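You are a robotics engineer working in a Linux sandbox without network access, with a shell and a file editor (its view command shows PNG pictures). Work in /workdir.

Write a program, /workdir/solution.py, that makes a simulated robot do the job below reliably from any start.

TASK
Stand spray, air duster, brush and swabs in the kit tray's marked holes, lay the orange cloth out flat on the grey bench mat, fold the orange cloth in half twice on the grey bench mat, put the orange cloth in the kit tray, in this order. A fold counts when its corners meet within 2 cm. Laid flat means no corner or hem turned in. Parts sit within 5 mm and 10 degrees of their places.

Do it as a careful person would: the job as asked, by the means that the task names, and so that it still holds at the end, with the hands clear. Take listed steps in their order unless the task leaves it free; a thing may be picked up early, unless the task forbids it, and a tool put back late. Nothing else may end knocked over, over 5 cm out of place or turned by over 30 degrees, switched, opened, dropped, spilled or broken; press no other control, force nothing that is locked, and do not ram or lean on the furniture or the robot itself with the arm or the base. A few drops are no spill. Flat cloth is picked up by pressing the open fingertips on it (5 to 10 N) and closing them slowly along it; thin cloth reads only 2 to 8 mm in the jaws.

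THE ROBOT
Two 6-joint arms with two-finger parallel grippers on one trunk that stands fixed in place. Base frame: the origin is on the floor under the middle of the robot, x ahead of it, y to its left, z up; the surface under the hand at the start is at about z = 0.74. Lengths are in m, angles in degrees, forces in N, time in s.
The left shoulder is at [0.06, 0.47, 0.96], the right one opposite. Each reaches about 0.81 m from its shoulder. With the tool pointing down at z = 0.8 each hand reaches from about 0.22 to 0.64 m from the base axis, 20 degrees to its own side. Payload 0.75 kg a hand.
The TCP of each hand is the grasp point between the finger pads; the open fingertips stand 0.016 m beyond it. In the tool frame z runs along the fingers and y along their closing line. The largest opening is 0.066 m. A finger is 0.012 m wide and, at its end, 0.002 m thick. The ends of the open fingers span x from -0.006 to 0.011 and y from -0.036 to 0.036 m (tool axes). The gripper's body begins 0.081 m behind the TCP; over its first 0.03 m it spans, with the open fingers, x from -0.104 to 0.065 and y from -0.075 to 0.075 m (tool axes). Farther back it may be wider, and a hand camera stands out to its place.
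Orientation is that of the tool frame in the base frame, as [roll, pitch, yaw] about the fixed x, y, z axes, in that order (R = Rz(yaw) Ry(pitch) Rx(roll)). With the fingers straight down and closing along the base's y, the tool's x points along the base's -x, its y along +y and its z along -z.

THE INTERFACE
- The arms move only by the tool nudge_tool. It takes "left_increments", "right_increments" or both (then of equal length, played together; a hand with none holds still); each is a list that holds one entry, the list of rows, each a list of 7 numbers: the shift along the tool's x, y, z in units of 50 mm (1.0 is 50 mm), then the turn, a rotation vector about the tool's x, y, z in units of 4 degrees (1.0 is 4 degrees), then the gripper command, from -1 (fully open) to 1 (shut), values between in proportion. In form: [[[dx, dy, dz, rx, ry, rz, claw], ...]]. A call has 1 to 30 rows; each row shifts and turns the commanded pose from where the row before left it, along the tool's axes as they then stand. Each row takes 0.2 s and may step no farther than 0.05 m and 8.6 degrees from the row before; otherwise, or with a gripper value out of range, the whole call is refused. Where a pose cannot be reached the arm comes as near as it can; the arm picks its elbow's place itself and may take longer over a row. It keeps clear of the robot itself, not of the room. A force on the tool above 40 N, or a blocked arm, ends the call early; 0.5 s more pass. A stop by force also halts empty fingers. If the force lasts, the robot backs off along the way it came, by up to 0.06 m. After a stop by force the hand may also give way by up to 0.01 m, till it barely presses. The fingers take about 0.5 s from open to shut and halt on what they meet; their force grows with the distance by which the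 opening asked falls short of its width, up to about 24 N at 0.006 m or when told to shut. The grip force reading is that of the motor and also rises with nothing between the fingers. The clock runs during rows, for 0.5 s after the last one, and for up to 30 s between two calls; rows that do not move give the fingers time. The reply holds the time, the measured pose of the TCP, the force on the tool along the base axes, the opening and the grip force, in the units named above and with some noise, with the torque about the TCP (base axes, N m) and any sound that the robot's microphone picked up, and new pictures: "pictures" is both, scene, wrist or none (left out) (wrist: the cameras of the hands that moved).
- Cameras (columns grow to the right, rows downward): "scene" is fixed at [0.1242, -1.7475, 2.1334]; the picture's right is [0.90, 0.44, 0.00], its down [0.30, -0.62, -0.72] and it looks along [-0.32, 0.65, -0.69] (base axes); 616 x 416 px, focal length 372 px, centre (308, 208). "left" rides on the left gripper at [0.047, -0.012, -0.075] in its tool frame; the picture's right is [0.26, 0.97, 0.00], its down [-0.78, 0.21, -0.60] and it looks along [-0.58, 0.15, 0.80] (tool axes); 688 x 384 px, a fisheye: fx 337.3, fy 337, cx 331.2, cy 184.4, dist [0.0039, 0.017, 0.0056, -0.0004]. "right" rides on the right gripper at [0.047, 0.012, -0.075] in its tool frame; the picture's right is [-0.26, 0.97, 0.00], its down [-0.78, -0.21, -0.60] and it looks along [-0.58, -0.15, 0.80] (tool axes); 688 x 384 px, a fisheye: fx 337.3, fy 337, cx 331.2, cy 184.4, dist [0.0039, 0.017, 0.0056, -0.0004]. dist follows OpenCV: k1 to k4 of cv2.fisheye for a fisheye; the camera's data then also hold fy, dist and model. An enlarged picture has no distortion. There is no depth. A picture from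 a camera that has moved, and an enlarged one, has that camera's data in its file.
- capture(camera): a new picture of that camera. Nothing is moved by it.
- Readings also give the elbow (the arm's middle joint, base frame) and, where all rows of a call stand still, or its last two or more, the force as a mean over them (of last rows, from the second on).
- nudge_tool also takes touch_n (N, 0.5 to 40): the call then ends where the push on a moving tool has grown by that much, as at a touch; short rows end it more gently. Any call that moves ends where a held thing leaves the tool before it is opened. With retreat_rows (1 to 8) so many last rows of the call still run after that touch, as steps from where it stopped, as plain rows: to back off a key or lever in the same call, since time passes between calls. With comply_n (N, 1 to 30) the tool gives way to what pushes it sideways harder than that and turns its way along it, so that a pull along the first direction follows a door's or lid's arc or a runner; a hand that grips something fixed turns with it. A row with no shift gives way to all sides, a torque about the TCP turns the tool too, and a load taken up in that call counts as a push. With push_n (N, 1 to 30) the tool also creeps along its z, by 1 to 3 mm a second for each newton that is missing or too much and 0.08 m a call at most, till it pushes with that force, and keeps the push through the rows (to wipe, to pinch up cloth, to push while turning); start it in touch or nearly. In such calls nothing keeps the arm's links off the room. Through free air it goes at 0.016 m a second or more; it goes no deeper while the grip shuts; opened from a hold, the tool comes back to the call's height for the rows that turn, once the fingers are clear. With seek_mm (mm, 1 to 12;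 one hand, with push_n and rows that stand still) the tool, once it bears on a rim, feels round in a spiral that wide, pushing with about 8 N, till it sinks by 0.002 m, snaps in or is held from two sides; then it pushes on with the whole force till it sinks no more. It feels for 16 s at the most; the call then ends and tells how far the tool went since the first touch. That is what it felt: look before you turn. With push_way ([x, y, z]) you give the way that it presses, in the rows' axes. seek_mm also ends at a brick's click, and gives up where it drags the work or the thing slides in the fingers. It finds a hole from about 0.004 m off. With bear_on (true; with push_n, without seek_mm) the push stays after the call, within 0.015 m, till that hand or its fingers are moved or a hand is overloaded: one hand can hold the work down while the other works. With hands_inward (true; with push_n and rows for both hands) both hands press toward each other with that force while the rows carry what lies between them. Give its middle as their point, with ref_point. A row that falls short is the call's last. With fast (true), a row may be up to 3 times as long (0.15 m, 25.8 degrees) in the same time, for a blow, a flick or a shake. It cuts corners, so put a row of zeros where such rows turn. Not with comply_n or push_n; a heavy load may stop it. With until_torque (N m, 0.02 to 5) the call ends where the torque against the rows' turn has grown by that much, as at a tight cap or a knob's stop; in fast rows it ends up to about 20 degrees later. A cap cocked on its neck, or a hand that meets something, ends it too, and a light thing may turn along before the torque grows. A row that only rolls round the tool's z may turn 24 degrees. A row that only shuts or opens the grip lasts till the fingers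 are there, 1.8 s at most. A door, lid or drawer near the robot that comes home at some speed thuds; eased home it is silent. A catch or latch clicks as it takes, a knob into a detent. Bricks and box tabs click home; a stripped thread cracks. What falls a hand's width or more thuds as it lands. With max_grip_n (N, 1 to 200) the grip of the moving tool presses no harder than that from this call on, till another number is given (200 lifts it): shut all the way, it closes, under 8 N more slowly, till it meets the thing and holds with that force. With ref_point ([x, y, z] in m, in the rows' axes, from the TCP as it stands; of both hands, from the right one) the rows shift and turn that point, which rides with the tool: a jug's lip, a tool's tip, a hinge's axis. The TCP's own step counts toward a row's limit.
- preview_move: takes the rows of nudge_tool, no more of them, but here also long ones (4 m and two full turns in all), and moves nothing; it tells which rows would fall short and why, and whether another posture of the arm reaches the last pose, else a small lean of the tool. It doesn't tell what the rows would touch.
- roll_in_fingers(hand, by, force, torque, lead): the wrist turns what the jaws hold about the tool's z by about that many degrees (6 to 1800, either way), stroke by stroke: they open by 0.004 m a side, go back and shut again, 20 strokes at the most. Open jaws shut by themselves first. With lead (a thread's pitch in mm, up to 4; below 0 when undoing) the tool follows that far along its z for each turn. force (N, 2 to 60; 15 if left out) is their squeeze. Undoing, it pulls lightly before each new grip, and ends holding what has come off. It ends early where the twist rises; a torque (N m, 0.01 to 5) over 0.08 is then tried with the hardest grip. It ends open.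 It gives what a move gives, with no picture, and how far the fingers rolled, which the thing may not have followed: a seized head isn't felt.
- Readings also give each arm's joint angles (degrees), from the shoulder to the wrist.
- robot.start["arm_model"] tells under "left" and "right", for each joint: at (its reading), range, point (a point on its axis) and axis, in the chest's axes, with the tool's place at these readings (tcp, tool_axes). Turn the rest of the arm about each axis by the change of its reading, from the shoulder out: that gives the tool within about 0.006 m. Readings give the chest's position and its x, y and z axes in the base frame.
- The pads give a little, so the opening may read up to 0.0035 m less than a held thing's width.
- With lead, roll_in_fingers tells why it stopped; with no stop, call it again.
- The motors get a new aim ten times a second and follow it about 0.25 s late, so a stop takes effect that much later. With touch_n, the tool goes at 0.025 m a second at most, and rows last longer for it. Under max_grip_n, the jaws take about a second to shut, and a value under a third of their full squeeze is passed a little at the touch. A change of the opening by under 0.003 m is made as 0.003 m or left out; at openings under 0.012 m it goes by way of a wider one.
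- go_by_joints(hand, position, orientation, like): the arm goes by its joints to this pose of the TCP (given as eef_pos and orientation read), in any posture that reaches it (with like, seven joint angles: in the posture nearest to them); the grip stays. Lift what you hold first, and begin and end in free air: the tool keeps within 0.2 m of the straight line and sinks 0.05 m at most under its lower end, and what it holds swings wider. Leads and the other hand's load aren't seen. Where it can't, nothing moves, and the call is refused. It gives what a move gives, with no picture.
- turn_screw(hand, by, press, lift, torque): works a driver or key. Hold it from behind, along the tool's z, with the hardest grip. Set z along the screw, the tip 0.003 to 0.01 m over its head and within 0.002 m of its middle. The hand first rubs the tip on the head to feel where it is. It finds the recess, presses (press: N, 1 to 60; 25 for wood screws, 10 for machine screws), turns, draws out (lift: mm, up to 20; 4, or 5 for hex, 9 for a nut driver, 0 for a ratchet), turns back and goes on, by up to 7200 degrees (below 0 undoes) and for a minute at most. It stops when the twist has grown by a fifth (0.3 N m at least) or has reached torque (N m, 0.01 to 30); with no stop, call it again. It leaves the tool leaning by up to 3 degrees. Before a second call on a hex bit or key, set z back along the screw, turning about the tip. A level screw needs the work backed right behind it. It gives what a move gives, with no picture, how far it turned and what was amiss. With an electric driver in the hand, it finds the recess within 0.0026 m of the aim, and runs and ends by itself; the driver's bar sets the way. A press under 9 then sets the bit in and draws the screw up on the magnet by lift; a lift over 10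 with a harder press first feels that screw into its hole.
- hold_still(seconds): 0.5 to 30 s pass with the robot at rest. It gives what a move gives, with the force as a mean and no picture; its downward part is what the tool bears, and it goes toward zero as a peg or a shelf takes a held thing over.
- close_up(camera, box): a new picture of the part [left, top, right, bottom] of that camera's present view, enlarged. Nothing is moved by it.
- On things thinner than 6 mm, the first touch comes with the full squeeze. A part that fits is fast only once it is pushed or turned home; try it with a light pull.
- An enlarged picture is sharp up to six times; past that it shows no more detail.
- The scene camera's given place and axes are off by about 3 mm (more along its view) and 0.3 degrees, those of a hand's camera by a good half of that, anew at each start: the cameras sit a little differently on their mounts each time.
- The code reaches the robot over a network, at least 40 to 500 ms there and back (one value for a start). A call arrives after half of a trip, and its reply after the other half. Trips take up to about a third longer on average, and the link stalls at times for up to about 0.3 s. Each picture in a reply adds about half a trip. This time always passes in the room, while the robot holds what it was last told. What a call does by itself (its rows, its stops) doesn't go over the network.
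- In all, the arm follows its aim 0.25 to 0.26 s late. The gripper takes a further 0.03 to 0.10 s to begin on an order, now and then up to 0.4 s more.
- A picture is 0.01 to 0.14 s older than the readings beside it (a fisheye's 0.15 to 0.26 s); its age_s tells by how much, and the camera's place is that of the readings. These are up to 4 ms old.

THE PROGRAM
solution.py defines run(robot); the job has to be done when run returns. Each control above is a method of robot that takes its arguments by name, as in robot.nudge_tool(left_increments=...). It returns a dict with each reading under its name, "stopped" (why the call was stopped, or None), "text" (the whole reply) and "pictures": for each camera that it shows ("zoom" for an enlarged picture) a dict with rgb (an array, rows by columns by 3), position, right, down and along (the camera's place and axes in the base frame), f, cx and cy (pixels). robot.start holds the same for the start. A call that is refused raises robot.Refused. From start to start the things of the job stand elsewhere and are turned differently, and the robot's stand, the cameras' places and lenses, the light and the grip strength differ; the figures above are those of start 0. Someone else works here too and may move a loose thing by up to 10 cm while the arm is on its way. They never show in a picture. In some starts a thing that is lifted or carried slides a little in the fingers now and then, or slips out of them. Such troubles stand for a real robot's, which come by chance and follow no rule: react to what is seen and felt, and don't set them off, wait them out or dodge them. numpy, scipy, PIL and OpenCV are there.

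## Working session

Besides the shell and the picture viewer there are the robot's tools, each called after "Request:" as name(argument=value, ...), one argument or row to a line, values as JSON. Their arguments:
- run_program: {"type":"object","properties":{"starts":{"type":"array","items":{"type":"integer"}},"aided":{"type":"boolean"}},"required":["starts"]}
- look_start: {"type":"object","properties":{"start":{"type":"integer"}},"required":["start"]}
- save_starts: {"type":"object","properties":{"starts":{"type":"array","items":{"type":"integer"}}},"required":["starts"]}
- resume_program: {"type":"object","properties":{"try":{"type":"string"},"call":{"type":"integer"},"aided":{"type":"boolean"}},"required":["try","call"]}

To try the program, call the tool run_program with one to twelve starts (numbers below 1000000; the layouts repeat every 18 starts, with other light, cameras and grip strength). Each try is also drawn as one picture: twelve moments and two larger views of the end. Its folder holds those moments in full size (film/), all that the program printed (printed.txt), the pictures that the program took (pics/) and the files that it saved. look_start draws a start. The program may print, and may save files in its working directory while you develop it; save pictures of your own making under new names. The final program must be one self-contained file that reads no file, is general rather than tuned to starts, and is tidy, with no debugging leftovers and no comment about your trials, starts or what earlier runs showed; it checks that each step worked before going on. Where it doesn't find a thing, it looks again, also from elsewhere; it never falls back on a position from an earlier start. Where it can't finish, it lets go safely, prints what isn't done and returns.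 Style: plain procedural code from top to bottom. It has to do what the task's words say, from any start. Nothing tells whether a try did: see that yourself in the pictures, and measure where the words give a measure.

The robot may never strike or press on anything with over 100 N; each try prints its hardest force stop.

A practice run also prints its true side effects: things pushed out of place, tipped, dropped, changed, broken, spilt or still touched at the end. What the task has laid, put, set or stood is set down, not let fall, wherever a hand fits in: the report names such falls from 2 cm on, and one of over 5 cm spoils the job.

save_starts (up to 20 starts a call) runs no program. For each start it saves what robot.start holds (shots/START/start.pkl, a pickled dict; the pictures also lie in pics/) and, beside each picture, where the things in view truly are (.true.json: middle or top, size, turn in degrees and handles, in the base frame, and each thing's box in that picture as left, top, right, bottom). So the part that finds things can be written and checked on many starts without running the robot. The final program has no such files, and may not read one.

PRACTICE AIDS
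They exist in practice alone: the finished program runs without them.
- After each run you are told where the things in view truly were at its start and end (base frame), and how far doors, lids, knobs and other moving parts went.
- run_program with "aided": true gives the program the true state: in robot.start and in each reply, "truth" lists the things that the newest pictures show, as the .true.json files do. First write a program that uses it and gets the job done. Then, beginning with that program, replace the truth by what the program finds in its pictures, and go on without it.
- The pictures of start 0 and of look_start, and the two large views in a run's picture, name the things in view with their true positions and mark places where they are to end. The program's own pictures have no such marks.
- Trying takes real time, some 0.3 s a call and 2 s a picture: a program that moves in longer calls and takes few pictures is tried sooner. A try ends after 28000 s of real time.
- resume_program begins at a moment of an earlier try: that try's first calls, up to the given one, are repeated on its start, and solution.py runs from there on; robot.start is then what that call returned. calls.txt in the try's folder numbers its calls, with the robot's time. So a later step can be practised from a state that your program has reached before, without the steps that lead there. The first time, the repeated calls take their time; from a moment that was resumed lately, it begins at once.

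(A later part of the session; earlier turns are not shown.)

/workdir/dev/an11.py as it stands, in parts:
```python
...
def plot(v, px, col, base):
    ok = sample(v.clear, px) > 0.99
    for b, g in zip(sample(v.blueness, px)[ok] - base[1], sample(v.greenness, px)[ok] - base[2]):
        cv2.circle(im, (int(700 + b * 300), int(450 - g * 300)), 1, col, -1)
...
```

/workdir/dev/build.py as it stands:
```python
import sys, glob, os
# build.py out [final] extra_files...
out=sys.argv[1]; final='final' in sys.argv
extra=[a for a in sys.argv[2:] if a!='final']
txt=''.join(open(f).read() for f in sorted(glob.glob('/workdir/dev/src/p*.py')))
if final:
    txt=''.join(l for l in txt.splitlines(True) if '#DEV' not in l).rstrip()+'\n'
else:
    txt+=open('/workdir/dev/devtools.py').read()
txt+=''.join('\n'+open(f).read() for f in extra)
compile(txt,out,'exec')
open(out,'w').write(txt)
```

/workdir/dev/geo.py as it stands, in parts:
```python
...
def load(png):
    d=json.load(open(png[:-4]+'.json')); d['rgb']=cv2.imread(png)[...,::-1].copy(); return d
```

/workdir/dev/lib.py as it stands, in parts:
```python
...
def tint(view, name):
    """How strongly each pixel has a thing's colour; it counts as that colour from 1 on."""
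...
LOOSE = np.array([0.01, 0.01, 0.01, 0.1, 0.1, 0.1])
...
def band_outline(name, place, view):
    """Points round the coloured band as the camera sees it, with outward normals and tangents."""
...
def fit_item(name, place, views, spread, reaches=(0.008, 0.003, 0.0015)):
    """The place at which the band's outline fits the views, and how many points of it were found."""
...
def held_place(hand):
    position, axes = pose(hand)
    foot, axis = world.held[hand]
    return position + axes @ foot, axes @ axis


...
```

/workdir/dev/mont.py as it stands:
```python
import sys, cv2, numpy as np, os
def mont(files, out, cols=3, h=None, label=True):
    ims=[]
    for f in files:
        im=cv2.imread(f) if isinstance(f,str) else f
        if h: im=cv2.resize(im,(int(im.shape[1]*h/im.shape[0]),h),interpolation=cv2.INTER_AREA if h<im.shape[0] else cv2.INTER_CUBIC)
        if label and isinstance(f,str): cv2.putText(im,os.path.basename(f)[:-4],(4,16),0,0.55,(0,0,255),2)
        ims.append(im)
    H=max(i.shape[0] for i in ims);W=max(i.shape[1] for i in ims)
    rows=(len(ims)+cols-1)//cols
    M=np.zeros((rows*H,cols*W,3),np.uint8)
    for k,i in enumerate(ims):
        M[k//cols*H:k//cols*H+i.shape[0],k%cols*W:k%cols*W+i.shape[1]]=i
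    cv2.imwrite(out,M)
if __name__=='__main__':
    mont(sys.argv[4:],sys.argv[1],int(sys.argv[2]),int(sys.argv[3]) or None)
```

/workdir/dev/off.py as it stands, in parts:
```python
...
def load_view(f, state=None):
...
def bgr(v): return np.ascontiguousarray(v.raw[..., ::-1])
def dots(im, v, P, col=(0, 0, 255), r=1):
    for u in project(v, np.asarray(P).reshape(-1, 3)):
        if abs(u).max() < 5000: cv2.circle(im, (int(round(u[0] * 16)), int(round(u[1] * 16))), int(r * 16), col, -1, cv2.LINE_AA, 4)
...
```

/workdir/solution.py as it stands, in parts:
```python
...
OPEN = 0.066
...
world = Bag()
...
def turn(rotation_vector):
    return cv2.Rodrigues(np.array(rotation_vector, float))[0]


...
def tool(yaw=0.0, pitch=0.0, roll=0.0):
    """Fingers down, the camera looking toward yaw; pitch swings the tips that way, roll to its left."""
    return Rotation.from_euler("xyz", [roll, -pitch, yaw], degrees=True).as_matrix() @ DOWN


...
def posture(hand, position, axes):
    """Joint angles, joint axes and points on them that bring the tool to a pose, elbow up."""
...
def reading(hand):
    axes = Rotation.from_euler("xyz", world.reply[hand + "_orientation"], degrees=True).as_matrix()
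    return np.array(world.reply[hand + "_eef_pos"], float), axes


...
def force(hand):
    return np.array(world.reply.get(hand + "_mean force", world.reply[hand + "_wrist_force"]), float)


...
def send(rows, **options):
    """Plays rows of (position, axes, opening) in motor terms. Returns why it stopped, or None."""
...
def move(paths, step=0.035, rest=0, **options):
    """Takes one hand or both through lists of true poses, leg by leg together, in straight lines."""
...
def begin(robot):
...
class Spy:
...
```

View /workdir/pics/m.png

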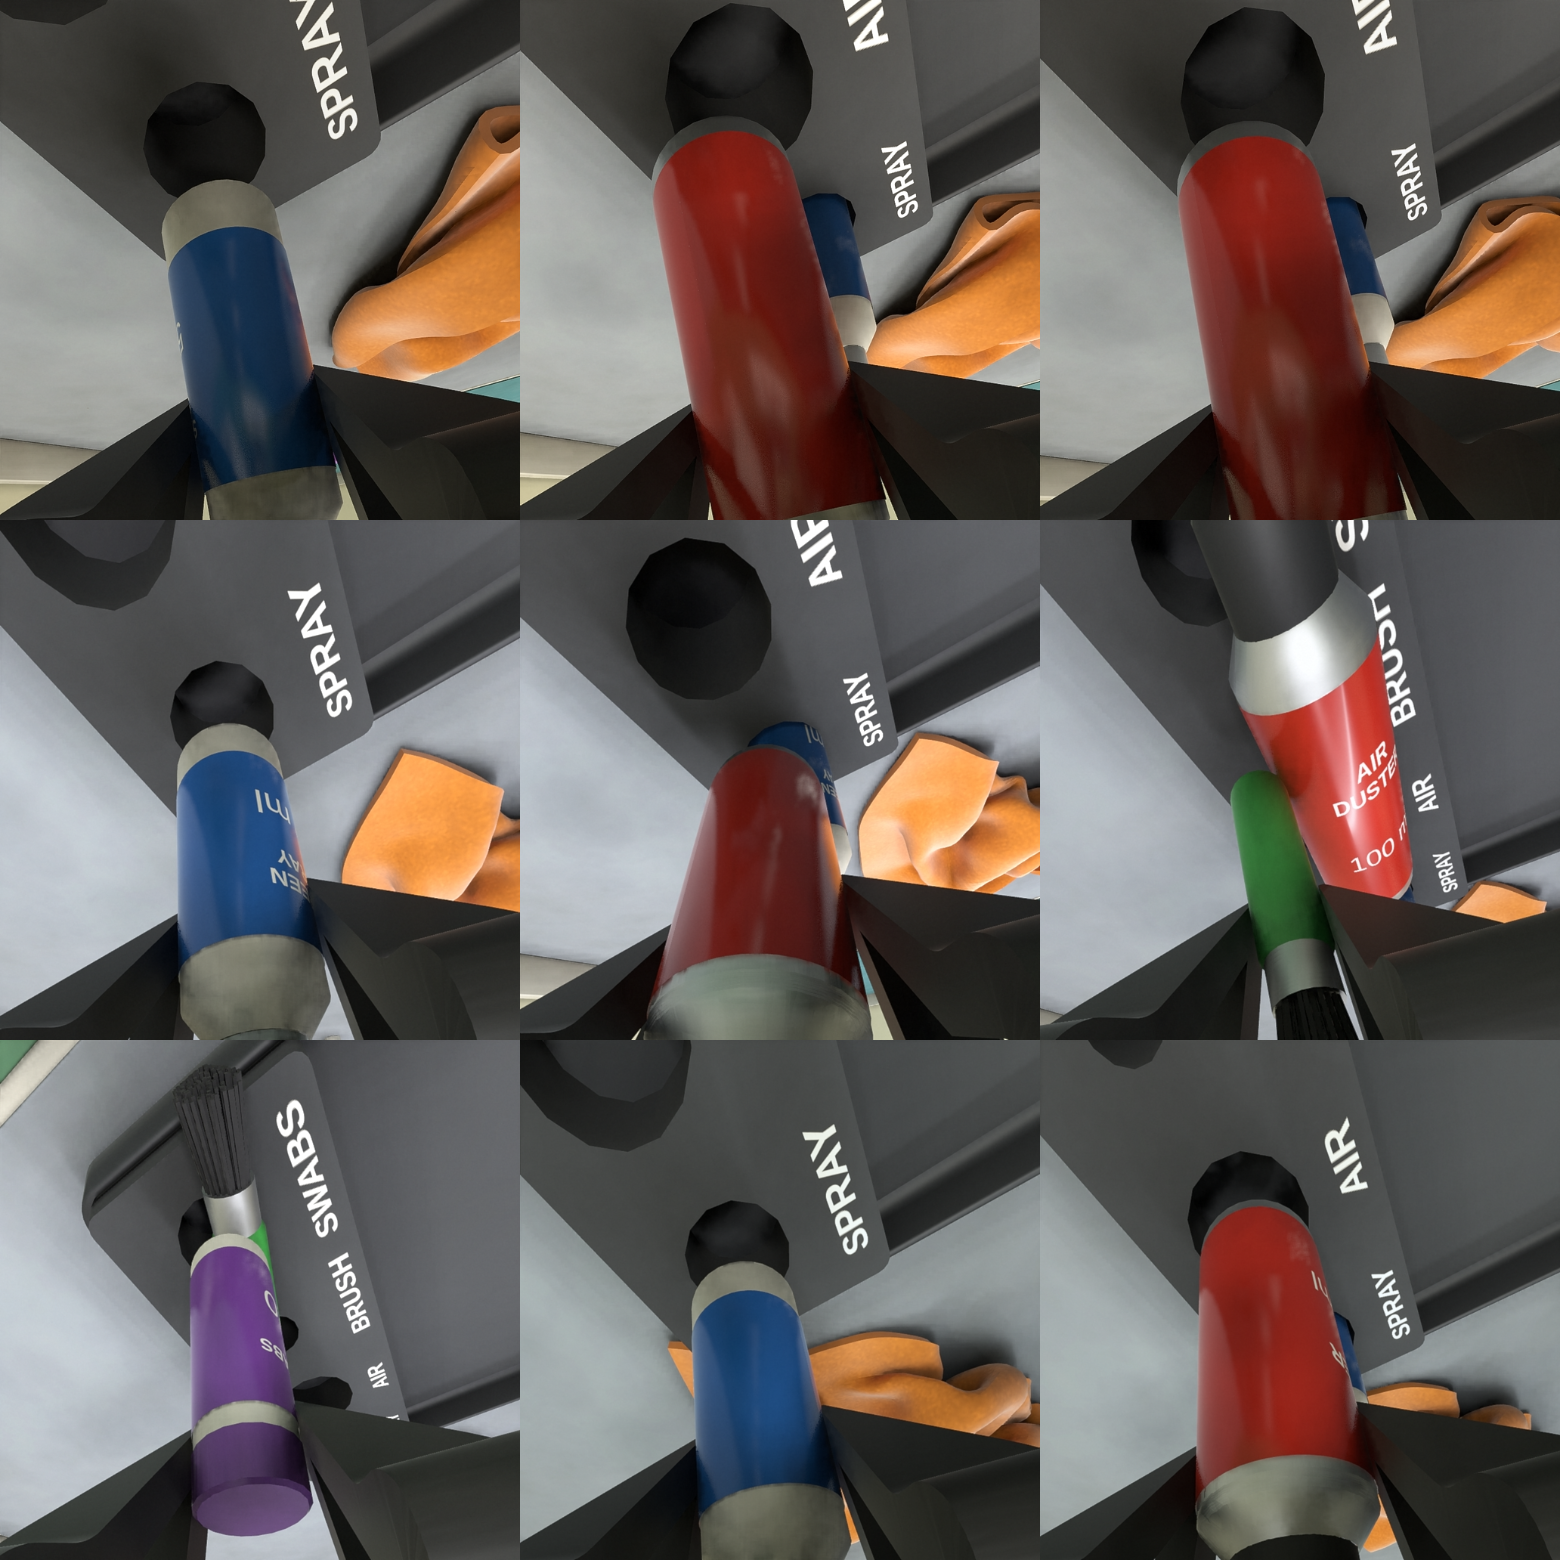

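```bash
cd /workdir; cat > dev/e6.py <<'E'
def fk(hand, arm, base, dq):
    position, axes = base
    for axis, point, angle in list(zip(arm.axes, arm.points, np.radians(dq)))[::-1]:
        step = turn(axis * angle)
        position, axes = point + step @ (position - point), step @ axes
    return position, axes

def run(robot):
    begin(Spy(robot))
    hand = 'right'
    base = np.array([0.47, -0.24, 0.90]), tool(75, 27)
    move({hand: [base]}, rest=2)
    arm = posture(hand, *base)
    rec = []
    seq = list(np.arange(0, 1.51, 0.1)) + list(np.arange(1.4, -1.51, -0.1)) + list(np.arange(-1.4, 0.01, 0.1))
    for a in seq:
        send({hand: [(*fk(hand, arm, base, np.ones(6) * a), OPEN)]})
        rec.append((posture(hand, *world.command[hand]).angles, posture(hand, *reading(hand)).angles, world.reply[hand + '_joint angles'], force(hand), world.reply['time_s']))
    for k in range(4):
        world.reply = robot.hold_still(seconds=1)
        rec.append((posture(hand, *world.command[hand]).angles, posture(hand, *reading(hand)).angles, world.reply[hand + '_joint angles'], force(hand), world.reply['time_s']))
    pickle.dump(rec, open('rec.pkl', 'wb'))
E
python3 dev/build.py solution.py dev/e6.py
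```

```text
(no output)
```

Request:
run_program(
  starts=[1,2,3,4],
)

```text
start 1: the program ran to its end; ended at 62 s after 66 calls; force stops 0; side effects: none; picture: runs/011_start1/film.png
truly, at the start (base frame, m): screen spray bottle middle [0.314, 0.157, 0.795], turned 107.0 degrees; air duster can middle [0.245, 0.18, 0.802], turned -127.0 degrees; keyboard brush middle [0.448, 0.263, 0.788], turned -86.0 degrees; swab tube middle [0.531, 0.11, 0.783], turned 111.0 degrees; orange cloth middle [0.376, -0.032, 0.763], its own corners [[0.288, 0.024, 0.752], [0.365, -0.059, 0.742], [0.334, -0.094, 0.794], [0.448, 0.08, 0.743]], 27% lying open; grey bench mat top [0.484, -0.048, 0.74], turned -90.0 degrees; kit tray top [0.315, -0.29, 0.744], turned -90.0 degrees; kit tray middle [0.355, -0.29, 0.757], turned -90.0 degrees
truly, at the end (base frame, m): screen spray bottle middle [0.314, 0.157, 0.795], turned 107.0 degrees; air duster can middle [0.245, 0.18, 0.802], turned -127.0 degrees; keyboard brush middle [0.448, 0.263, 0.788], turned -86.0 degrees; swab tube middle [0.531, 0.11, 0.783], turned 111.0 degrees; orange cloth middle [0.376, -0.032, 0.763], its own corners [[0.288, 0.024, 0.752], [0.365, -0.059, 0.742], [0.334, -0.094, 0.794], [0.448, 0.08, 0.743]], 27% lying open; grey bench mat top [0.484, -0.048, 0.74], turned -90.0 degrees; kit tray top [0.315, -0.29, 0.744], turned -90.0 degrees; kit tray middle [0.355, -0.29, 0.757], turned -90.0 degrees; white drying board middle [0.355, -0.565, 0.749], turned -90.0 degrees

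start 2: the program ran to its end; ended at 61 s after 66 calls; force stops 0; side effects: none; picture: runs/011_start2/film.png
truly, at the start (base frame, m): screen spray bottle middle [0.261, 0.141, 0.795], turned -70.0 degrees; air duster can middle [0.38, 0.087, 0.802], turned -111.0 degrees; keyboard brush middle [0.254, 0.094, 0.788], turned -100.0 degrees; swab tube middle [0.447, 0.199, 0.783], turned 81.0 degrees; orange cloth middle [0.44, -0.045, 0.759], its own corners [[0.348, -0.002, 0.768], [0.431, -0.07, 0.743], [0.466, -0.198, 0.763], [0.496, 0.08, 0.743]], 35% lying open; grey bench mat top [0.484, -0.098, 0.74], turned -90.0 degrees; kit tray top [0.315, -0.34, 0.744], turned -90.0 degrees; kit tray middle [0.355, -0.34, 0.757], turned -90.0 degrees
truly, at the end (base frame, m): screen spray bottle middle [0.261, 0.141, 0.795], turned -70.0 degrees; air duster can middle [0.38, 0.087, 0.802], turned -111.0 degrees; keyboard brush middle [0.254, 0.094, 0.788], turned -100.0 degrees; swab tube middle [0.447, 0.199, 0.783], turned 81.0 degrees; orange cloth middle [0.44, -0.045, 0.759], its own corners [[0.348, -0.002, 0.768], [0.431, -0.07, 0.743], [0.466, -0.198, 0.763], [0.496, 0.08, 0.743]], 35% lying open; grey bench mat top [0.484, -0.098, 0.74], turned -90.0 degrees; kit tray top [0.315, -0.34, 0.744], turned -90.0 degrees; kit tray middle [0.355, -0.34, 0.757], turned -90.0 degrees; white drying board middle [0.355, -0.615, 0.749], turned -90.0 degrees

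start 3: the program ran to its end; ended at 63 s after 66 calls; force stops 0; side effects: none; picture: runs/011_start3/film.png
truly, at the start (base frame, m): screen spray bottle middle [0.25, 0.086, 0.795], turned -34.0 degrees; air duster can middle [0.247, 0.177, 0.802], turned -113.0 degrees; keyboard brush middle [0.245, 0.243, 0.788], turned -92.0 degrees; swab tube middle [0.631, 0.269, 0.783], turned -39.0 degrees; orange cloth middle [0.429, 0.0, 0.76], its own corners [[0.332, 0.03, 0.766], [0.433, -0.022, 0.743], [0.466, -0.143, 0.743], [0.5, 0.121, 0.743]], 32% lying open; grey bench mat top [0.534, -0.048, 0.74], turned -90.0 degrees; kit tray top [0.365, -0.29, 0.744], turned -90.0 degrees; kit tray middle [0.405, -0.29, 0.757], turned -90.0 degrees; key cap middle [0.365, -0.527, 0.757], turned -90.0 degrees; key cap middle [0.405, -0.527, 0.757], turned -90.0 degrees; key cap middle [0.325, -0.527, 0.757], turned 0.0 degrees; key cap middle [0.445, -0.527, 0.757], turned -90.0 degrees
truly, at the end (base frame, m): screen spray bottle middle [0.25, 0.086, 0.795], turned -34.0 degrees; air duster can middle [0.247, 0.177, 0.802], turned -113.0 degrees; keyboard brush middle [0.245, 0.243, 0.788], turned -92.0 degrees; swab tube middle [0.631, 0.269, 0.783], turned -39.0 degrees; orange cloth middle [0.429, 0.0, 0.76], its own corners [[0.332, 0.03, 0.766], [0.433, -0.022, 0.743], [0.466, -0.143, 0.743], [0.5, 0.121, 0.743]], 32% lying open; grey bench mat top [0.534, -0.048, 0.74], turned -90.0 degrees; kit tray top [0.365, -0.29, 0.744], turned -90.0 degrees; kit tray middle [0.405, -0.29, 0.757], turned -90.0 degrees; white drying board middle [0.405, -0.565, 0.749], turned -90.0 degrees

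start 4: the program ran to its end; ended at 60 s after 66 calls; force stops 0; side effects: none; picture: runs/011_start4/film.png
truly, at the start (base frame, m): screen spray bottle middle [0.259, 0.098, 0.795], turned 136.0 degrees; air duster can middle [0.602, 0.207, 0.802], turned -110.0 degrees; keyboard brush middle [0.29, 0.163, 0.788], turned -58.0 degrees; swab tube middle [0.378, 0.142, 0.783], turned -144.0 degrees; orange cloth middle [0.449, -0.031, 0.759], its own corners [[0.348, 0.009, 0.767], [0.433, -0.053, 0.743], [0.527, -0.183, 0.748], [0.535, 0.1, 0.745]], 38% lying open; grey bench mat top [0.484, -0.048, 0.74], turned -90.0 degrees; kit tray top [0.315, -0.29, 0.744], turned -90.0 degrees; kit tray middle [0.355, -0.29, 0.757], turned -90.0 degrees
truly, at the end (base frame, m): screen spray bottle middle [0.259, 0.098, 0.795], turned 136.0 degrees; air duster can middle [0.602, 0.207, 0.802], turned -110.0 degrees; keyboard brush middle [0.29, 0.163, 0.788], turned -58.0 degrees; swab tube middle [0.378, 0.142, 0.783], turned -144.0 degrees; orange cloth middle [0.449, -0.031, 0.759], its own corners [[0.348, 0.009, 0.767], [0.433, -0.053, 0.743], [0.527, -0.183, 0.748], [0.535, 0.1, 0.745]], 38% lying open; grey bench mat top [0.484, -0.048, 0.74], turned -90.0 degrees; kit tray top [0.315, -0.29, 0.744], turned -90.0 degrees; kit tray middle [0.355, -0.29, 0.757], turned -90.0 degrees; white drying board middle [0.355, -0.565, 0.749], turned -90.0 degrees
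```

```bash
cd /workdir; cat > dev/an16.py <<'E'
import pickle, numpy as np
import matplotlib; matplotlib.use('Agg')
import matplotlib.pyplot as plt
fig,ax=plt.subplots(4,6,figsize=(18,11))
for i,s in enumerate((1,2,3,4)):
    r=pickle.load(open('/workdir/runs/011_start%d/rec.pkl'%s,'rb'))
    c=np.array([x[0] for x in r]); q=np.array([x[1] for x in r])
    for j in range(6):
        ax[i,j].plot(c[:,j]-c[0,j],q[:,j]-c[0,j],'.-'); ax[i,j].grid(); ax[i,j].set_title('s%d J%d'%(s,j+1))
plt.tight_layout(); plt.savefig('/workdir/pics/m.png',dpi=80)
E
python3 dev/an16.py
```

```text
Traceback (most recent call last):
  File "/workdir/dev/an16.py", line 2, in <module>
    import matplotlib; matplotlib.use('Agg')
    ^^^^^^^^^^^^^^^^^
ModuleNotFoundError: No module named 'matplotlib'
```

View /workdir/pics/m.png

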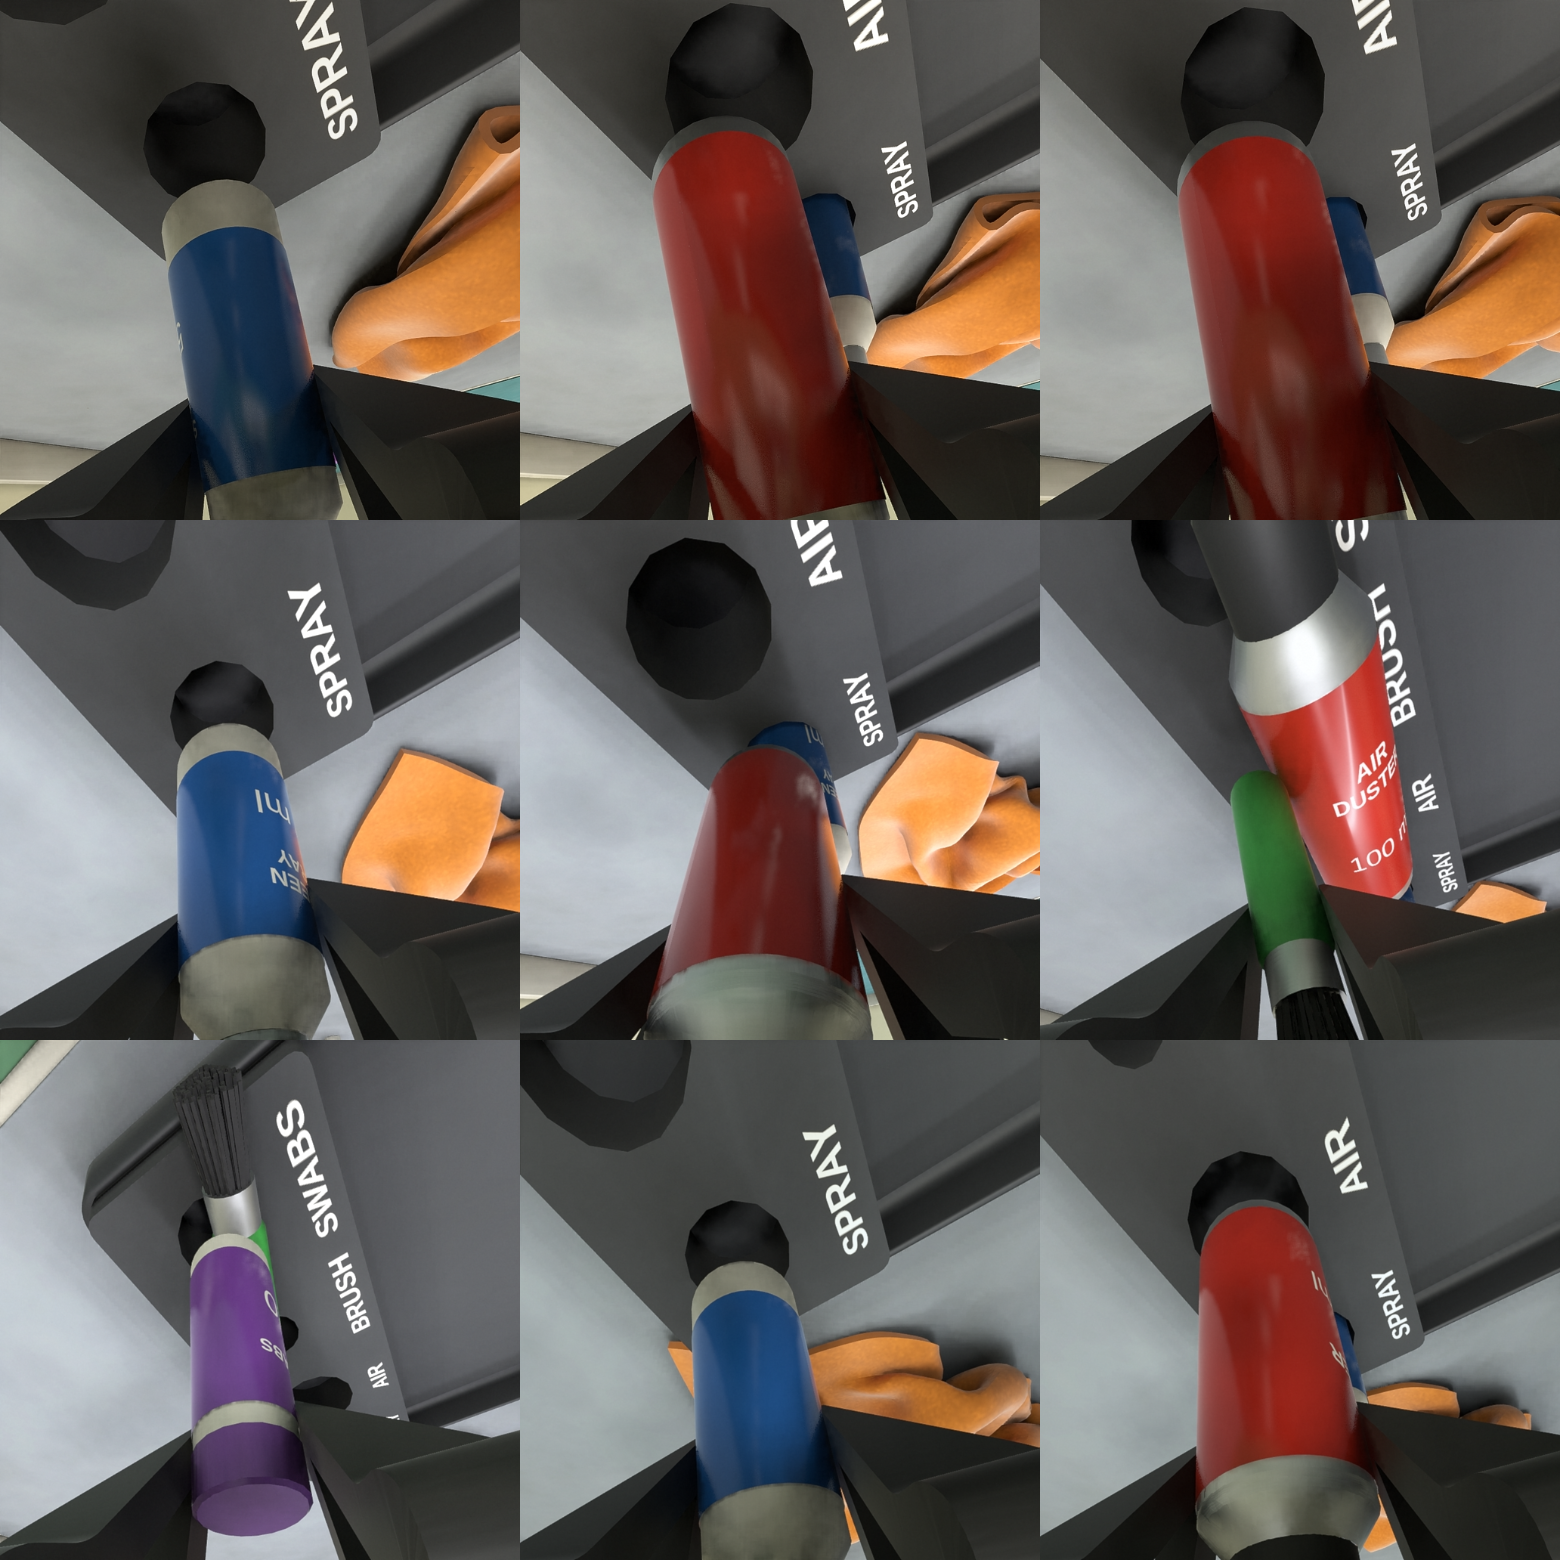

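```bash
cd /workdir; cat > dev/an16.py <<'E'
import pickle, numpy as np
np.set_printoptions(suppress=True, linewidth=200, precision=2)
R=[pickle.load(open('/workdir/runs/011_start%d/rec.pkl'%s,'rb')) for s in (1,3)]
for k in range(len(R[0])):
    print('%5.1f'%(R[0][k][0][0]-R[0][0][0][0]), ' | '.join(' '.join('%5.2f'%x for x in r[k][1]-r[0][0]) for r in R), R[0][k][3])
E
python3 dev/an16.py
```

```text
  0.0 -0.01 -0.30  0.41  0.51  0.33 -0.22 | -0.07 -0.37  0.26  0.37  0.07 -0.36 [-3.03 -1.05  0.33]
  0.1 -0.03 -0.30  0.42  0.65  0.30 -0.32 | -0.05 -0.27  0.28  0.43  0.34 -0.16 [-1.7 -0.4  0.5]
  0.2 -0.05 -0.04  0.34  0.86  0.45 -0.37 | -0.07 -0.27  0.26  0.62  0.17 -0.39 [-2.2 -1.1  0.1]
  0.3 -0.02  0.03  0.26  1.02  0.53 -0.27 |  0.01 -0.21  0.21  0.65  0.53 -0.34 [-0.9 -0.6  0.4]
  0.4  0.13  0.21  0.38  1.17  0.61 -0.18 |  0.20 -0.22  0.32  0.78  0.33 -0.29 [-0.6 -0.7  1. ]
  0.5  0.23  0.24  0.35  1.31  0.59 -0.09 |  0.23  0.06  0.31  1.20  0.45 -0.29 [1.  0.5 1. ]
  0.6  0.38  0.34  0.39  1.47  0.69 -0.13 |  0.38  0.26  0.31  1.01  0.91  0.08 [0.3 0.9 1.5]
  0.7  0.42  0.39  0.58  1.52  0.65  0.05 |  0.52  0.20  0.55  1.08  0.74 -0.01 [0.1 0.1 0.1]
  0.8  0.57  0.49  0.68  1.73  0.70  0.15 |  0.71  0.53  0.59  1.11  1.01  0.37 [-0.3  0.5  0.3]
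  0.9  0.74  0.57  0.63  1.47  0.98  0.48 |  0.77  0.57  0.62  1.33  1.05  0.34 [-0.8  0.1  0.4]
  1.0  0.75  0.70  0.70  1.78  0.97  0.38 |  0.94  0.50  1.02  1.44  0.64  0.38 [ 0.  -0.1  1. ]
  1.1  0.86  0.98  0.89  1.83  1.37  0.73 |  0.99  0.81  0.95  1.51  1.19  0.84 [-0.5 -0.9  0.9]
  1.2  0.99  1.00  1.08  1.86  1.31  0.83 |  0.98  0.88  0.90  1.73  1.33  0.67 [0.7 0.4 0.5]
  1.3  1.07  1.13  1.17  1.98  1.76  0.84 |  1.27  0.86  1.28  1.78  1.02  0.75 [-0.5 -0.9  1.3]
  1.4  1.29  1.10  1.34  1.86  1.49  1.07 |  1.24  1.05  1.27  1.90  1.53  0.95 [ 0.4 -0.2  0.9]
  1.5  1.33  1.20  1.39  2.08  1.63  1.09 |  1.25  1.04  1.33  1.93  1.48  0.92 [ 0.1 -0.9  0.2]
  1.4  1.30  1.35  1.23  2.07  1.93  1.17 |  1.23  1.07  1.31  1.97  1.57  0.87 [-0.9  0.   0.3]
  1.3  1.28  1.30  1.32  2.00  1.71  1.18 |  1.27  1.04  1.39  1.82  1.46  1.00 [-1.6 -1.7  0.6]
  1.2  1.30  1.32  1.28  1.94  1.66  0.97 |  1.24  1.10  1.31  1.87  1.31  0.84 [-1.1  0.   0.1]
  1.1  1.22  1.32  1.27  2.03  1.63  0.75 |  1.26  1.06  1.36  1.71  1.23  0.98 [-2.1 -0.3 -0.1]
  1.0  1.14  1.29  1.32  1.99  1.32  0.32 |  1.19  1.12  1.25  1.42  1.35  0.95 [-1.1  0.6  0.3]
  0.9  0.96  1.30  1.22  2.05  1.30  0.25 |  0.93  1.13  1.19  1.48  1.38  0.51 [-1.4 -1.9 -1.1]
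  0.8  0.89  1.30  1.15  1.95  1.29  0.10 |  0.90  1.09  1.23  1.38  1.20  0.38 [-1.   0.  -0.5]
  0.7  0.84  1.33  0.96  1.23  1.20  0.62 |  0.94  1.08  1.14  0.95  1.00  0.84 [-0.9 -1.2 -0.6]
  0.6  0.75  1.29  0.86  1.20  0.89  0.06 |  0.79  1.10  0.90  1.01  1.03  0.29 [ 0.6  0.3 -0.8]
  0.5  0.60  1.30  0.82  1.19  0.89  0.13 |  0.63  1.03  0.96  1.16  0.44  0.03 [-1.4 -0.5 -0.7]
  0.4  0.53  1.31  0.60  1.11  0.87 -0.16 |  0.44  1.06  0.85  1.13  0.56  0.00 [ 0.2  1.4 -0.6]
  0.3  0.40  1.29  0.38  1.19  0.88 -0.26 |  0.24  1.04  0.61  1.06  0.63 -0.40 [-0.8  0.5 -1.7]
  0.2  0.33  1.24  0.33  1.01  0.70 -0.52 |  0.24  1.07  0.62  1.08  0.28 -0.42 [-0.2  0.8 -1.7]
  0.1  0.31  1.24  0.32  0.80  0.52 -0.12 |  0.21  1.01  0.63  0.87 -0.11 -0.56 [ 1.2  0.8 -1.1]
  0.0  0.11  1.19  0.21  0.91  0.44 -0.41 |  0.09  0.96  0.59  0.83 -0.03 -0.70 [ 0.1  0.5 -0.9]
 -0.1  0.10  1.18  0.15  0.84  0.40 -0.35 | -0.00  0.82  0.37  0.46 -0.21 -0.48 [-0.7 -0.6 -1.5]
 -0.2 -0.13  1.13  0.06  0.82  0.34 -0.93 | -0.05  0.76  0.36  0.37 -0.29 -0.71 [ 1.2  0.1 -1.2]
 -0.3 -0.16  1.01 -0.04  0.75 -0.09 -0.83 | -0.21  0.59  0.28  0.25 -0.09 -0.50 [ 2.2  0.2 -1.6]
 -0.4 -0.39  0.94 -0.10  0.72  0.13 -0.97 | -0.29  0.63  0.09 -0.00 -0.06 -0.61 [-0.3 -0.1 -1.9]
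 -0.5 -0.36  0.80 -0.17  0.20 -0.05 -0.87 | -0.37  0.33  0.10 -0.03 -0.58 -0.65 [ 0.   0.6 -2.4]
 -0.6 -0.40  0.65 -0.47  0.07 -0.20 -0.83 | -0.57  0.37 -0.16  0.03 -0.33 -0.96 [ 1.9  0.8 -1.4]
 -0.7 -0.61  0.63 -0.45  0.18 -0.27 -0.99 | -0.58  0.33 -0.22 -0.17 -0.32 -0.98 [ 0.2  0.1 -3.5]
 -0.8 -0.72  0.42 -0.53  0.22 -0.34 -1.54 | -0.64  0.25 -0.39 -0.28 -0.81 -0.86 [ 2.   0.9 -1.7]
 -0.9 -0.76  0.36 -0.67  0.06 -0.33 -1.22 | -0.78  0.24 -0.49 -0.45 -0.69 -1.10 [-0.1  0.2 -2.1]
 -1.0 -0.80  0.23 -0.75 -0.20 -0.65 -1.54 | -0.96  0.17 -0.93 -0.61 -0.44 -1.05 [ 0.9  0.3 -0.9]
 -1.1 -0.89  0.18 -0.83 -0.22 -0.75 -1.46 | -0.97  0.10 -1.02 -0.85 -0.42 -1.11 [-1.   0.  -1.7]
 -1.2 -1.03  0.12 -1.09 -0.36 -0.51 -1.38 | -1.13 -0.22 -0.98 -0.74 -1.04 -1.30 [-0.6  0.2 -1.1]
 -1.3 -1.10  0.05 -1.23 -0.70 -0.68 -1.67 | -1.38 -0.25 -1.00 -0.61 -1.08 -1.86 [ 2.5  0.1 -1.7]
 -1.4 -1.26 -0.07 -1.22 -0.57 -1.28 -1.84 | -1.43 -0.33 -0.94 -0.79 -1.52 -1.77 [ 2.1  1.4 -0.8]
 -1.5 -1.41 -0.13 -1.27 -0.61 -1.15 -1.82 | -1.48 -0.32 -1.07 -0.88 -1.19 -1.89 [ 0.3  0.7 -2.5]
 -1.4 -1.44 -0.18 -1.26 -0.64 -1.22 -1.99 | -1.44 -0.40 -1.05 -0.82 -1.28 -1.87 [ 3.3  1.  -0.4]
 -1.3 -1.43 -0.21 -1.21 -0.64 -1.24 -1.99 | -1.47 -0.40 -1.13 -0.70 -1.54 -1.93 [ 1.7  0.4 -1. ]
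 -1.2 -1.42 -0.18 -1.34 -0.53 -0.72 -1.93 | -1.44 -0.41 -1.16 -0.45 -1.15 -1.89 [ 0.6  1.2 -0.5]
 -1.1 -1.37 -0.19 -1.27 -0.28 -0.88 -1.98 | -1.44 -0.43 -1.14 -0.31 -1.12 -1.89 [ 1.6  0.1 -1. ]
 -1.0 -1.33 -0.21 -1.26 -0.10 -0.72 -1.88 | -1.23 -0.43 -1.15 -0.27 -0.91 -1.55 [ 2.3  1.1 -0.3]
 -0.9 -1.14 -0.24 -1.07  0.00 -0.75 -1.84 | -1.08 -0.49 -1.06 -0.29 -1.00 -1.42 [2.6 1.2 0. ]
 -0.8 -1.14 -0.25 -0.98  0.37 -0.68 -1.93 | -0.99 -0.46 -0.78 -0.19 -0.99 -1.52 [ 1.8  0.9 -0.2]
 -0.7 -0.87 -0.24 -1.00 -0.31 -0.49 -0.99 | -0.96 -0.49 -0.73  0.20 -0.73 -1.49 [ 1.2  0.1 -0.4]
 -0.6 -0.83 -0.25 -0.72  0.15 -0.54 -1.09 | -0.80 -0.50 -0.77 -0.23 -0.56 -0.88 [ 2.4  0.1 -0.5]
 -0.5 -0.78 -0.24 -0.62  0.25 -0.15 -0.98 | -0.72 -0.51 -0.66 -0.09 -0.39 -0.76 [-0.2 -0.1  0.3]
 -0.4 -0.60 -0.24 -0.42  0.36 -0.25 -1.06 | -0.61 -0.49 -0.48 -0.08 -0.38 -0.74 [1.7 1.3 0.8]
 -0.3 -0.54 -0.28 -0.36  0.56 -0.12 -0.97 | -0.57 -0.53 -0.34  0.36 -0.52 -0.76 [0.2 0.5 0.1]
 -0.2 -0.43 -0.20 -0.36  0.66 -0.05 -0.96 | -0.39 -0.50 -0.24  0.37 -0.40 -0.67 [ 0.6 -0.3  0.8]
 -0.1 -0.27 -0.25 -0.24  0.80 -0.15 -0.67 | -0.37 -0.50 -0.12  0.50 -0.31 -0.78 [ 0.3  1.5 -0.2]
  0.0 -0.01 -0.22 -0.25  0.46 -0.00 -0.04 | -0.12 -0.49 -0.10  0.16 -0.17 -0.16 [-0.2 -0.5  0.7]
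  0.0 -0.00 -0.24 -0.14  0.50 -0.09 -0.11 | -0.13 -0.49 -0.00  0.35 -0.23 -0.25 [ 0.25 -0.05  0.78]
  0.0  0.05 -0.16 -0.26  0.39  0.05  0.03 | -0.10 -0.44 -0.08  0.25 -0.09 -0.14 [ 0.18 -0.03  0.67]
  0.0  0.03 -0.12 -0.23  0.46  0.09 -0.06 | -0.10 -0.45  0.00  0.28 -0.15 -0.20 [ 0.23 -0.21  0.63]
  0.0 -0.03 -0.11 -0.12  0.53  0.01 -0.20 | -0.10 -0.40 -0.00  0.32 -0.14 -0.15 [-0.13 -0.08  0.67]
```

```bash
cd /workdir; cat > dev/an16.py <<'E'
import pickle, numpy as np
np.set_printoptions(suppress=True, linewidth=200, precision=2)
r=pickle.load(open('/workdir/runs/011_start1/rec.pkl','rb'))
for k in list(range(0,34))+list(range(58,65)):
    print('%5.1f'%(r[k][0][0]-r[0][0][0]), np.array(r[k][2])-r[0][2], r[k][1]-r[0][1])
print(r[0])
E
python3 dev/an16.py; tail -12 runs/011_start1/calls.txt | cut -c1-600
```

```text
  0.0 [0. 0. 0. 0. 0. 0. 0.] [0. 0. 0. 0. 0. 0.]
  0.1 [ 0.   0.   0.  -0.1  0.1  0.   0. ] [-0.01  0.    0.01  0.14 -0.03 -0.11]
  0.2 [ 0.   0.2  0.  -0.1  0.3  0.1 -0.1] [-0.03  0.26 -0.07  0.35  0.11 -0.16]
  0.3 [ 0.   0.3  0.  -0.1  0.6  0.1 -0.1] [-0.01  0.33 -0.16  0.51  0.19 -0.06]
  0.4 [ 0.2  0.5  0.  -0.1  0.6  0.3  0.2] [ 0.14  0.51 -0.03  0.66  0.28  0.03]
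  0.5 [0.3 0.5 0.  0.  0.8 0.2 0.2] [ 0.24  0.54 -0.06  0.8   0.26  0.12]
  0.6 [0.4 0.6 0.  0.  0.9 0.3 0.2] [ 0.39  0.64 -0.02  0.96  0.35  0.09]
  0.7 [0.4 0.7 0.  0.2 1.1 0.3 0.2] [0.43 0.69 0.17 1.01 0.32 0.27]
  0.8 [0.6 0.8 0.  0.3 1.2 0.4 0.4] [0.58 0.79 0.27 1.22 0.37 0.37]
  0.9 [0.8 0.8 0.  0.3 1.  0.5 0.7] [0.75 0.87 0.22 0.95 0.65 0.69]
  1.0 [0.8 0.9 0.  0.3 1.2 0.6 0.7] [0.76 0.99 0.29 1.26 0.64 0.59]
  1.1 [0.9 1.2 0.  0.5 1.3 1.  1. ] [0.88 1.28 0.48 1.32 1.04 0.95]
  1.2 [1.  1.2 0.  0.7 1.4 0.9 1. ] [1.   1.3  0.67 1.35 0.98 1.05]
  1.3 [1.1 1.4 0.  0.8 1.5 1.4 1.1] [1.09 1.43 0.76 1.47 1.43 1.06]
  1.4 [1.3 1.4 0.  0.9 1.4 1.1 1.3] [1.31 1.4  0.93 1.35 1.15 1.29]
  1.5 [1.3 1.5 0.  0.9 1.6 1.4 1.3] [1.34 1.5  0.98 1.56 1.3  1.31]
  1.4 [1.3 1.6 0.  0.9 1.6 1.5 1.4] [1.31 1.65 0.82 1.55 1.6  1.39]
  1.3 [1.3 1.6 0.  0.9 1.6 1.3 1.4] [1.3  1.6  0.9  1.49 1.38 1.4 ]
  1.2 [1.3 1.6 0.  0.9 1.5 1.3 1.2] [1.31 1.62 0.87 1.42 1.33 1.19]
  1.1 [1.3 1.6 0.  0.9 1.5 1.3 1. ] [1.23 1.62 0.86 1.51 1.29 0.97]
  1.0 [1.2 1.6 0.  0.9 1.5 1.1 0.5] [1.15 1.59 0.91 1.48 0.98 0.54]
  0.9 [1.  1.6 0.  0.7 1.5 1.1 0.5] [0.97 1.6  0.81 1.53 0.97 0.46]
  0.8 [0.9 1.6 0.  0.7 1.5 1.  0.2] [0.91 1.59 0.74 1.44 0.96 0.32]
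  0.7 [0.9 1.6 0.  0.6 0.7 0.8 0.9] [0.85 1.63 0.54 0.71 0.86 0.84]
  0.6 [0.8 1.6 0.  0.4 0.6 0.6 0.4] [0.76 1.59 0.45 0.69 0.55 0.28]
  0.5 [0.6 1.6 0.  0.4 0.7 0.6 0.4] [0.62 1.6  0.41 0.67 0.56 0.35]
  0.4 [0.6 1.5 0.  0.2 0.6 0.5 0. ] [0.55 1.61 0.19 0.6  0.53 0.06]
  0.3 [0.4 1.5 0.  0.  0.6 0.5 0. ] [ 0.41  1.59 -0.03  0.68  0.55 -0.04]
  0.2 [ 0.4  1.5  0.  -0.1  0.5  0.3 -0.3] [ 0.34  1.54 -0.08  0.5   0.36 -0.3 ]
  0.1 [ 0.3  1.5  0.  -0.1  0.4  0.1  0. ] [ 0.32  1.54 -0.09  0.29  0.19  0.09]
  0.0 [ 0.1  1.5  0.  -0.3  0.3  0.2 -0.2] [ 0.12  1.49 -0.2   0.4   0.1  -0.19]
 -0.1 [ 0.1  1.5  0.  -0.3  0.3  0.1 -0.1] [ 0.11  1.48 -0.26  0.33  0.07 -0.13]
 -0.2 [-0.1  1.4  0.  -0.3  0.3  0.  -0.6] [-0.12  1.43 -0.35  0.3   0.   -0.71]
 -0.3 [-0.1  1.2  0.  -0.4  0.2 -0.4 -0.5] [-0.15  1.31 -0.45  0.24 -0.43 -0.61]
 -0.2 [-0.4  0.   0.  -0.7  0.1 -0.5 -0.7] [-0.42  0.1  -0.77  0.14 -0.39 -0.74]
 -0.1 [-0.2  0.   0.  -0.7  0.3 -0.5 -0.5] [-0.26  0.04 -0.66  0.29 -0.48 -0.46]
  0.0 [ 0.   0.1  0.  -0.7  0.  -0.3  0.2] [ 0.01  0.08 -0.66 -0.05 -0.34  0.17]
  0.0 [ 0.   0.1  0.  -0.6  0.  -0.3  0.2] [ 0.01  0.06 -0.55 -0.01 -0.42  0.11]
  0.0 [ 0.   0.1  0.  -0.6  0.  -0.3  0.2] [ 0.06  0.14 -0.67 -0.13 -0.28  0.24]
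  0.0 [ 0.   0.1  0.  -0.6  0.  -0.3  0.2] [ 0.05  0.18 -0.64 -0.05 -0.24  0.16]
  0.0 [ 0.1  0.1  0.  -0.5  0.  -0.3  0.2] [-0.02  0.19 -0.53  0.01 -0.32  0.01]
(array([ 20.23, -60.41,  89.99,  29.87,  48.12, -72.58]), array([ 20.22, -60.71,  90.4 ,  30.38,  48.46, -72.8 ]), [20.2, 18.1, 0.0, 101.6, 30.3, 48.5, -72.8], array([-3.03, -1.05,  0.33]), 4.1)
55 49.7 s nudge_tool
56 50.5 s nudge_tool
57 51.4 s nudge_tool
58 52.2 s nudge_tool
59 53.1 s nudge_tool
60 54.0 s nudge_tool
61 54.9 s nudge_tool
62 55.8 s nudge_tool
63 57.4 s hold_still
64 59.0 s hold_still
65 60.6 s hold_still
66 62.3 s hold_still
```

```bash
cd /workdir; cat > dev/an15.py <<'E'
from off import *
import glob, pickle, sys
ims=[]
for run,calls in (('010_start1',((24,'spray'),(55,'air duster'),(71,'air duster'))),('010_start3',((53,'air duster'),(81,'brush'),(156,'swabs'),(194,'swabs'))),('010_start4',((24,'spray'),(78,'air duster')))):
    for c,name in calls:
        v=load_view(glob.glob('/workdir/runs/%s/looks/%04d_*.pkl'%(run,c))[0])
        pl=held_place(v.hand)
        im=bgr(v); t=tint(v,name)
        im[t>1]=im[t>1]*0.5+np.array([0,128,0]); im[v.clear<0.5]=im[v.clear<0.5]*0.5+np.array([128,0,0])
        dots(im,v,band_outline(name,pl,v)[0],(0,255,255),2)
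        p2,n=fit_item(name,pl,[v],LOOSE)
        dots(im,v,band_outline(name,p2,v)[0],(255,255,255),2)
        cv2.putText(im,str(n),(10,30),0,1,(255,255,255),2)
        ims.append(cv2.resize(im,(480,480)))
cv2.imwrite('/workdir/pics/m.png',np.vstack([np.hstack(ims[i:i+3]) for i in (0,3,6)]))
E
python3 dev/an15.py
```

```text
(no output)
```

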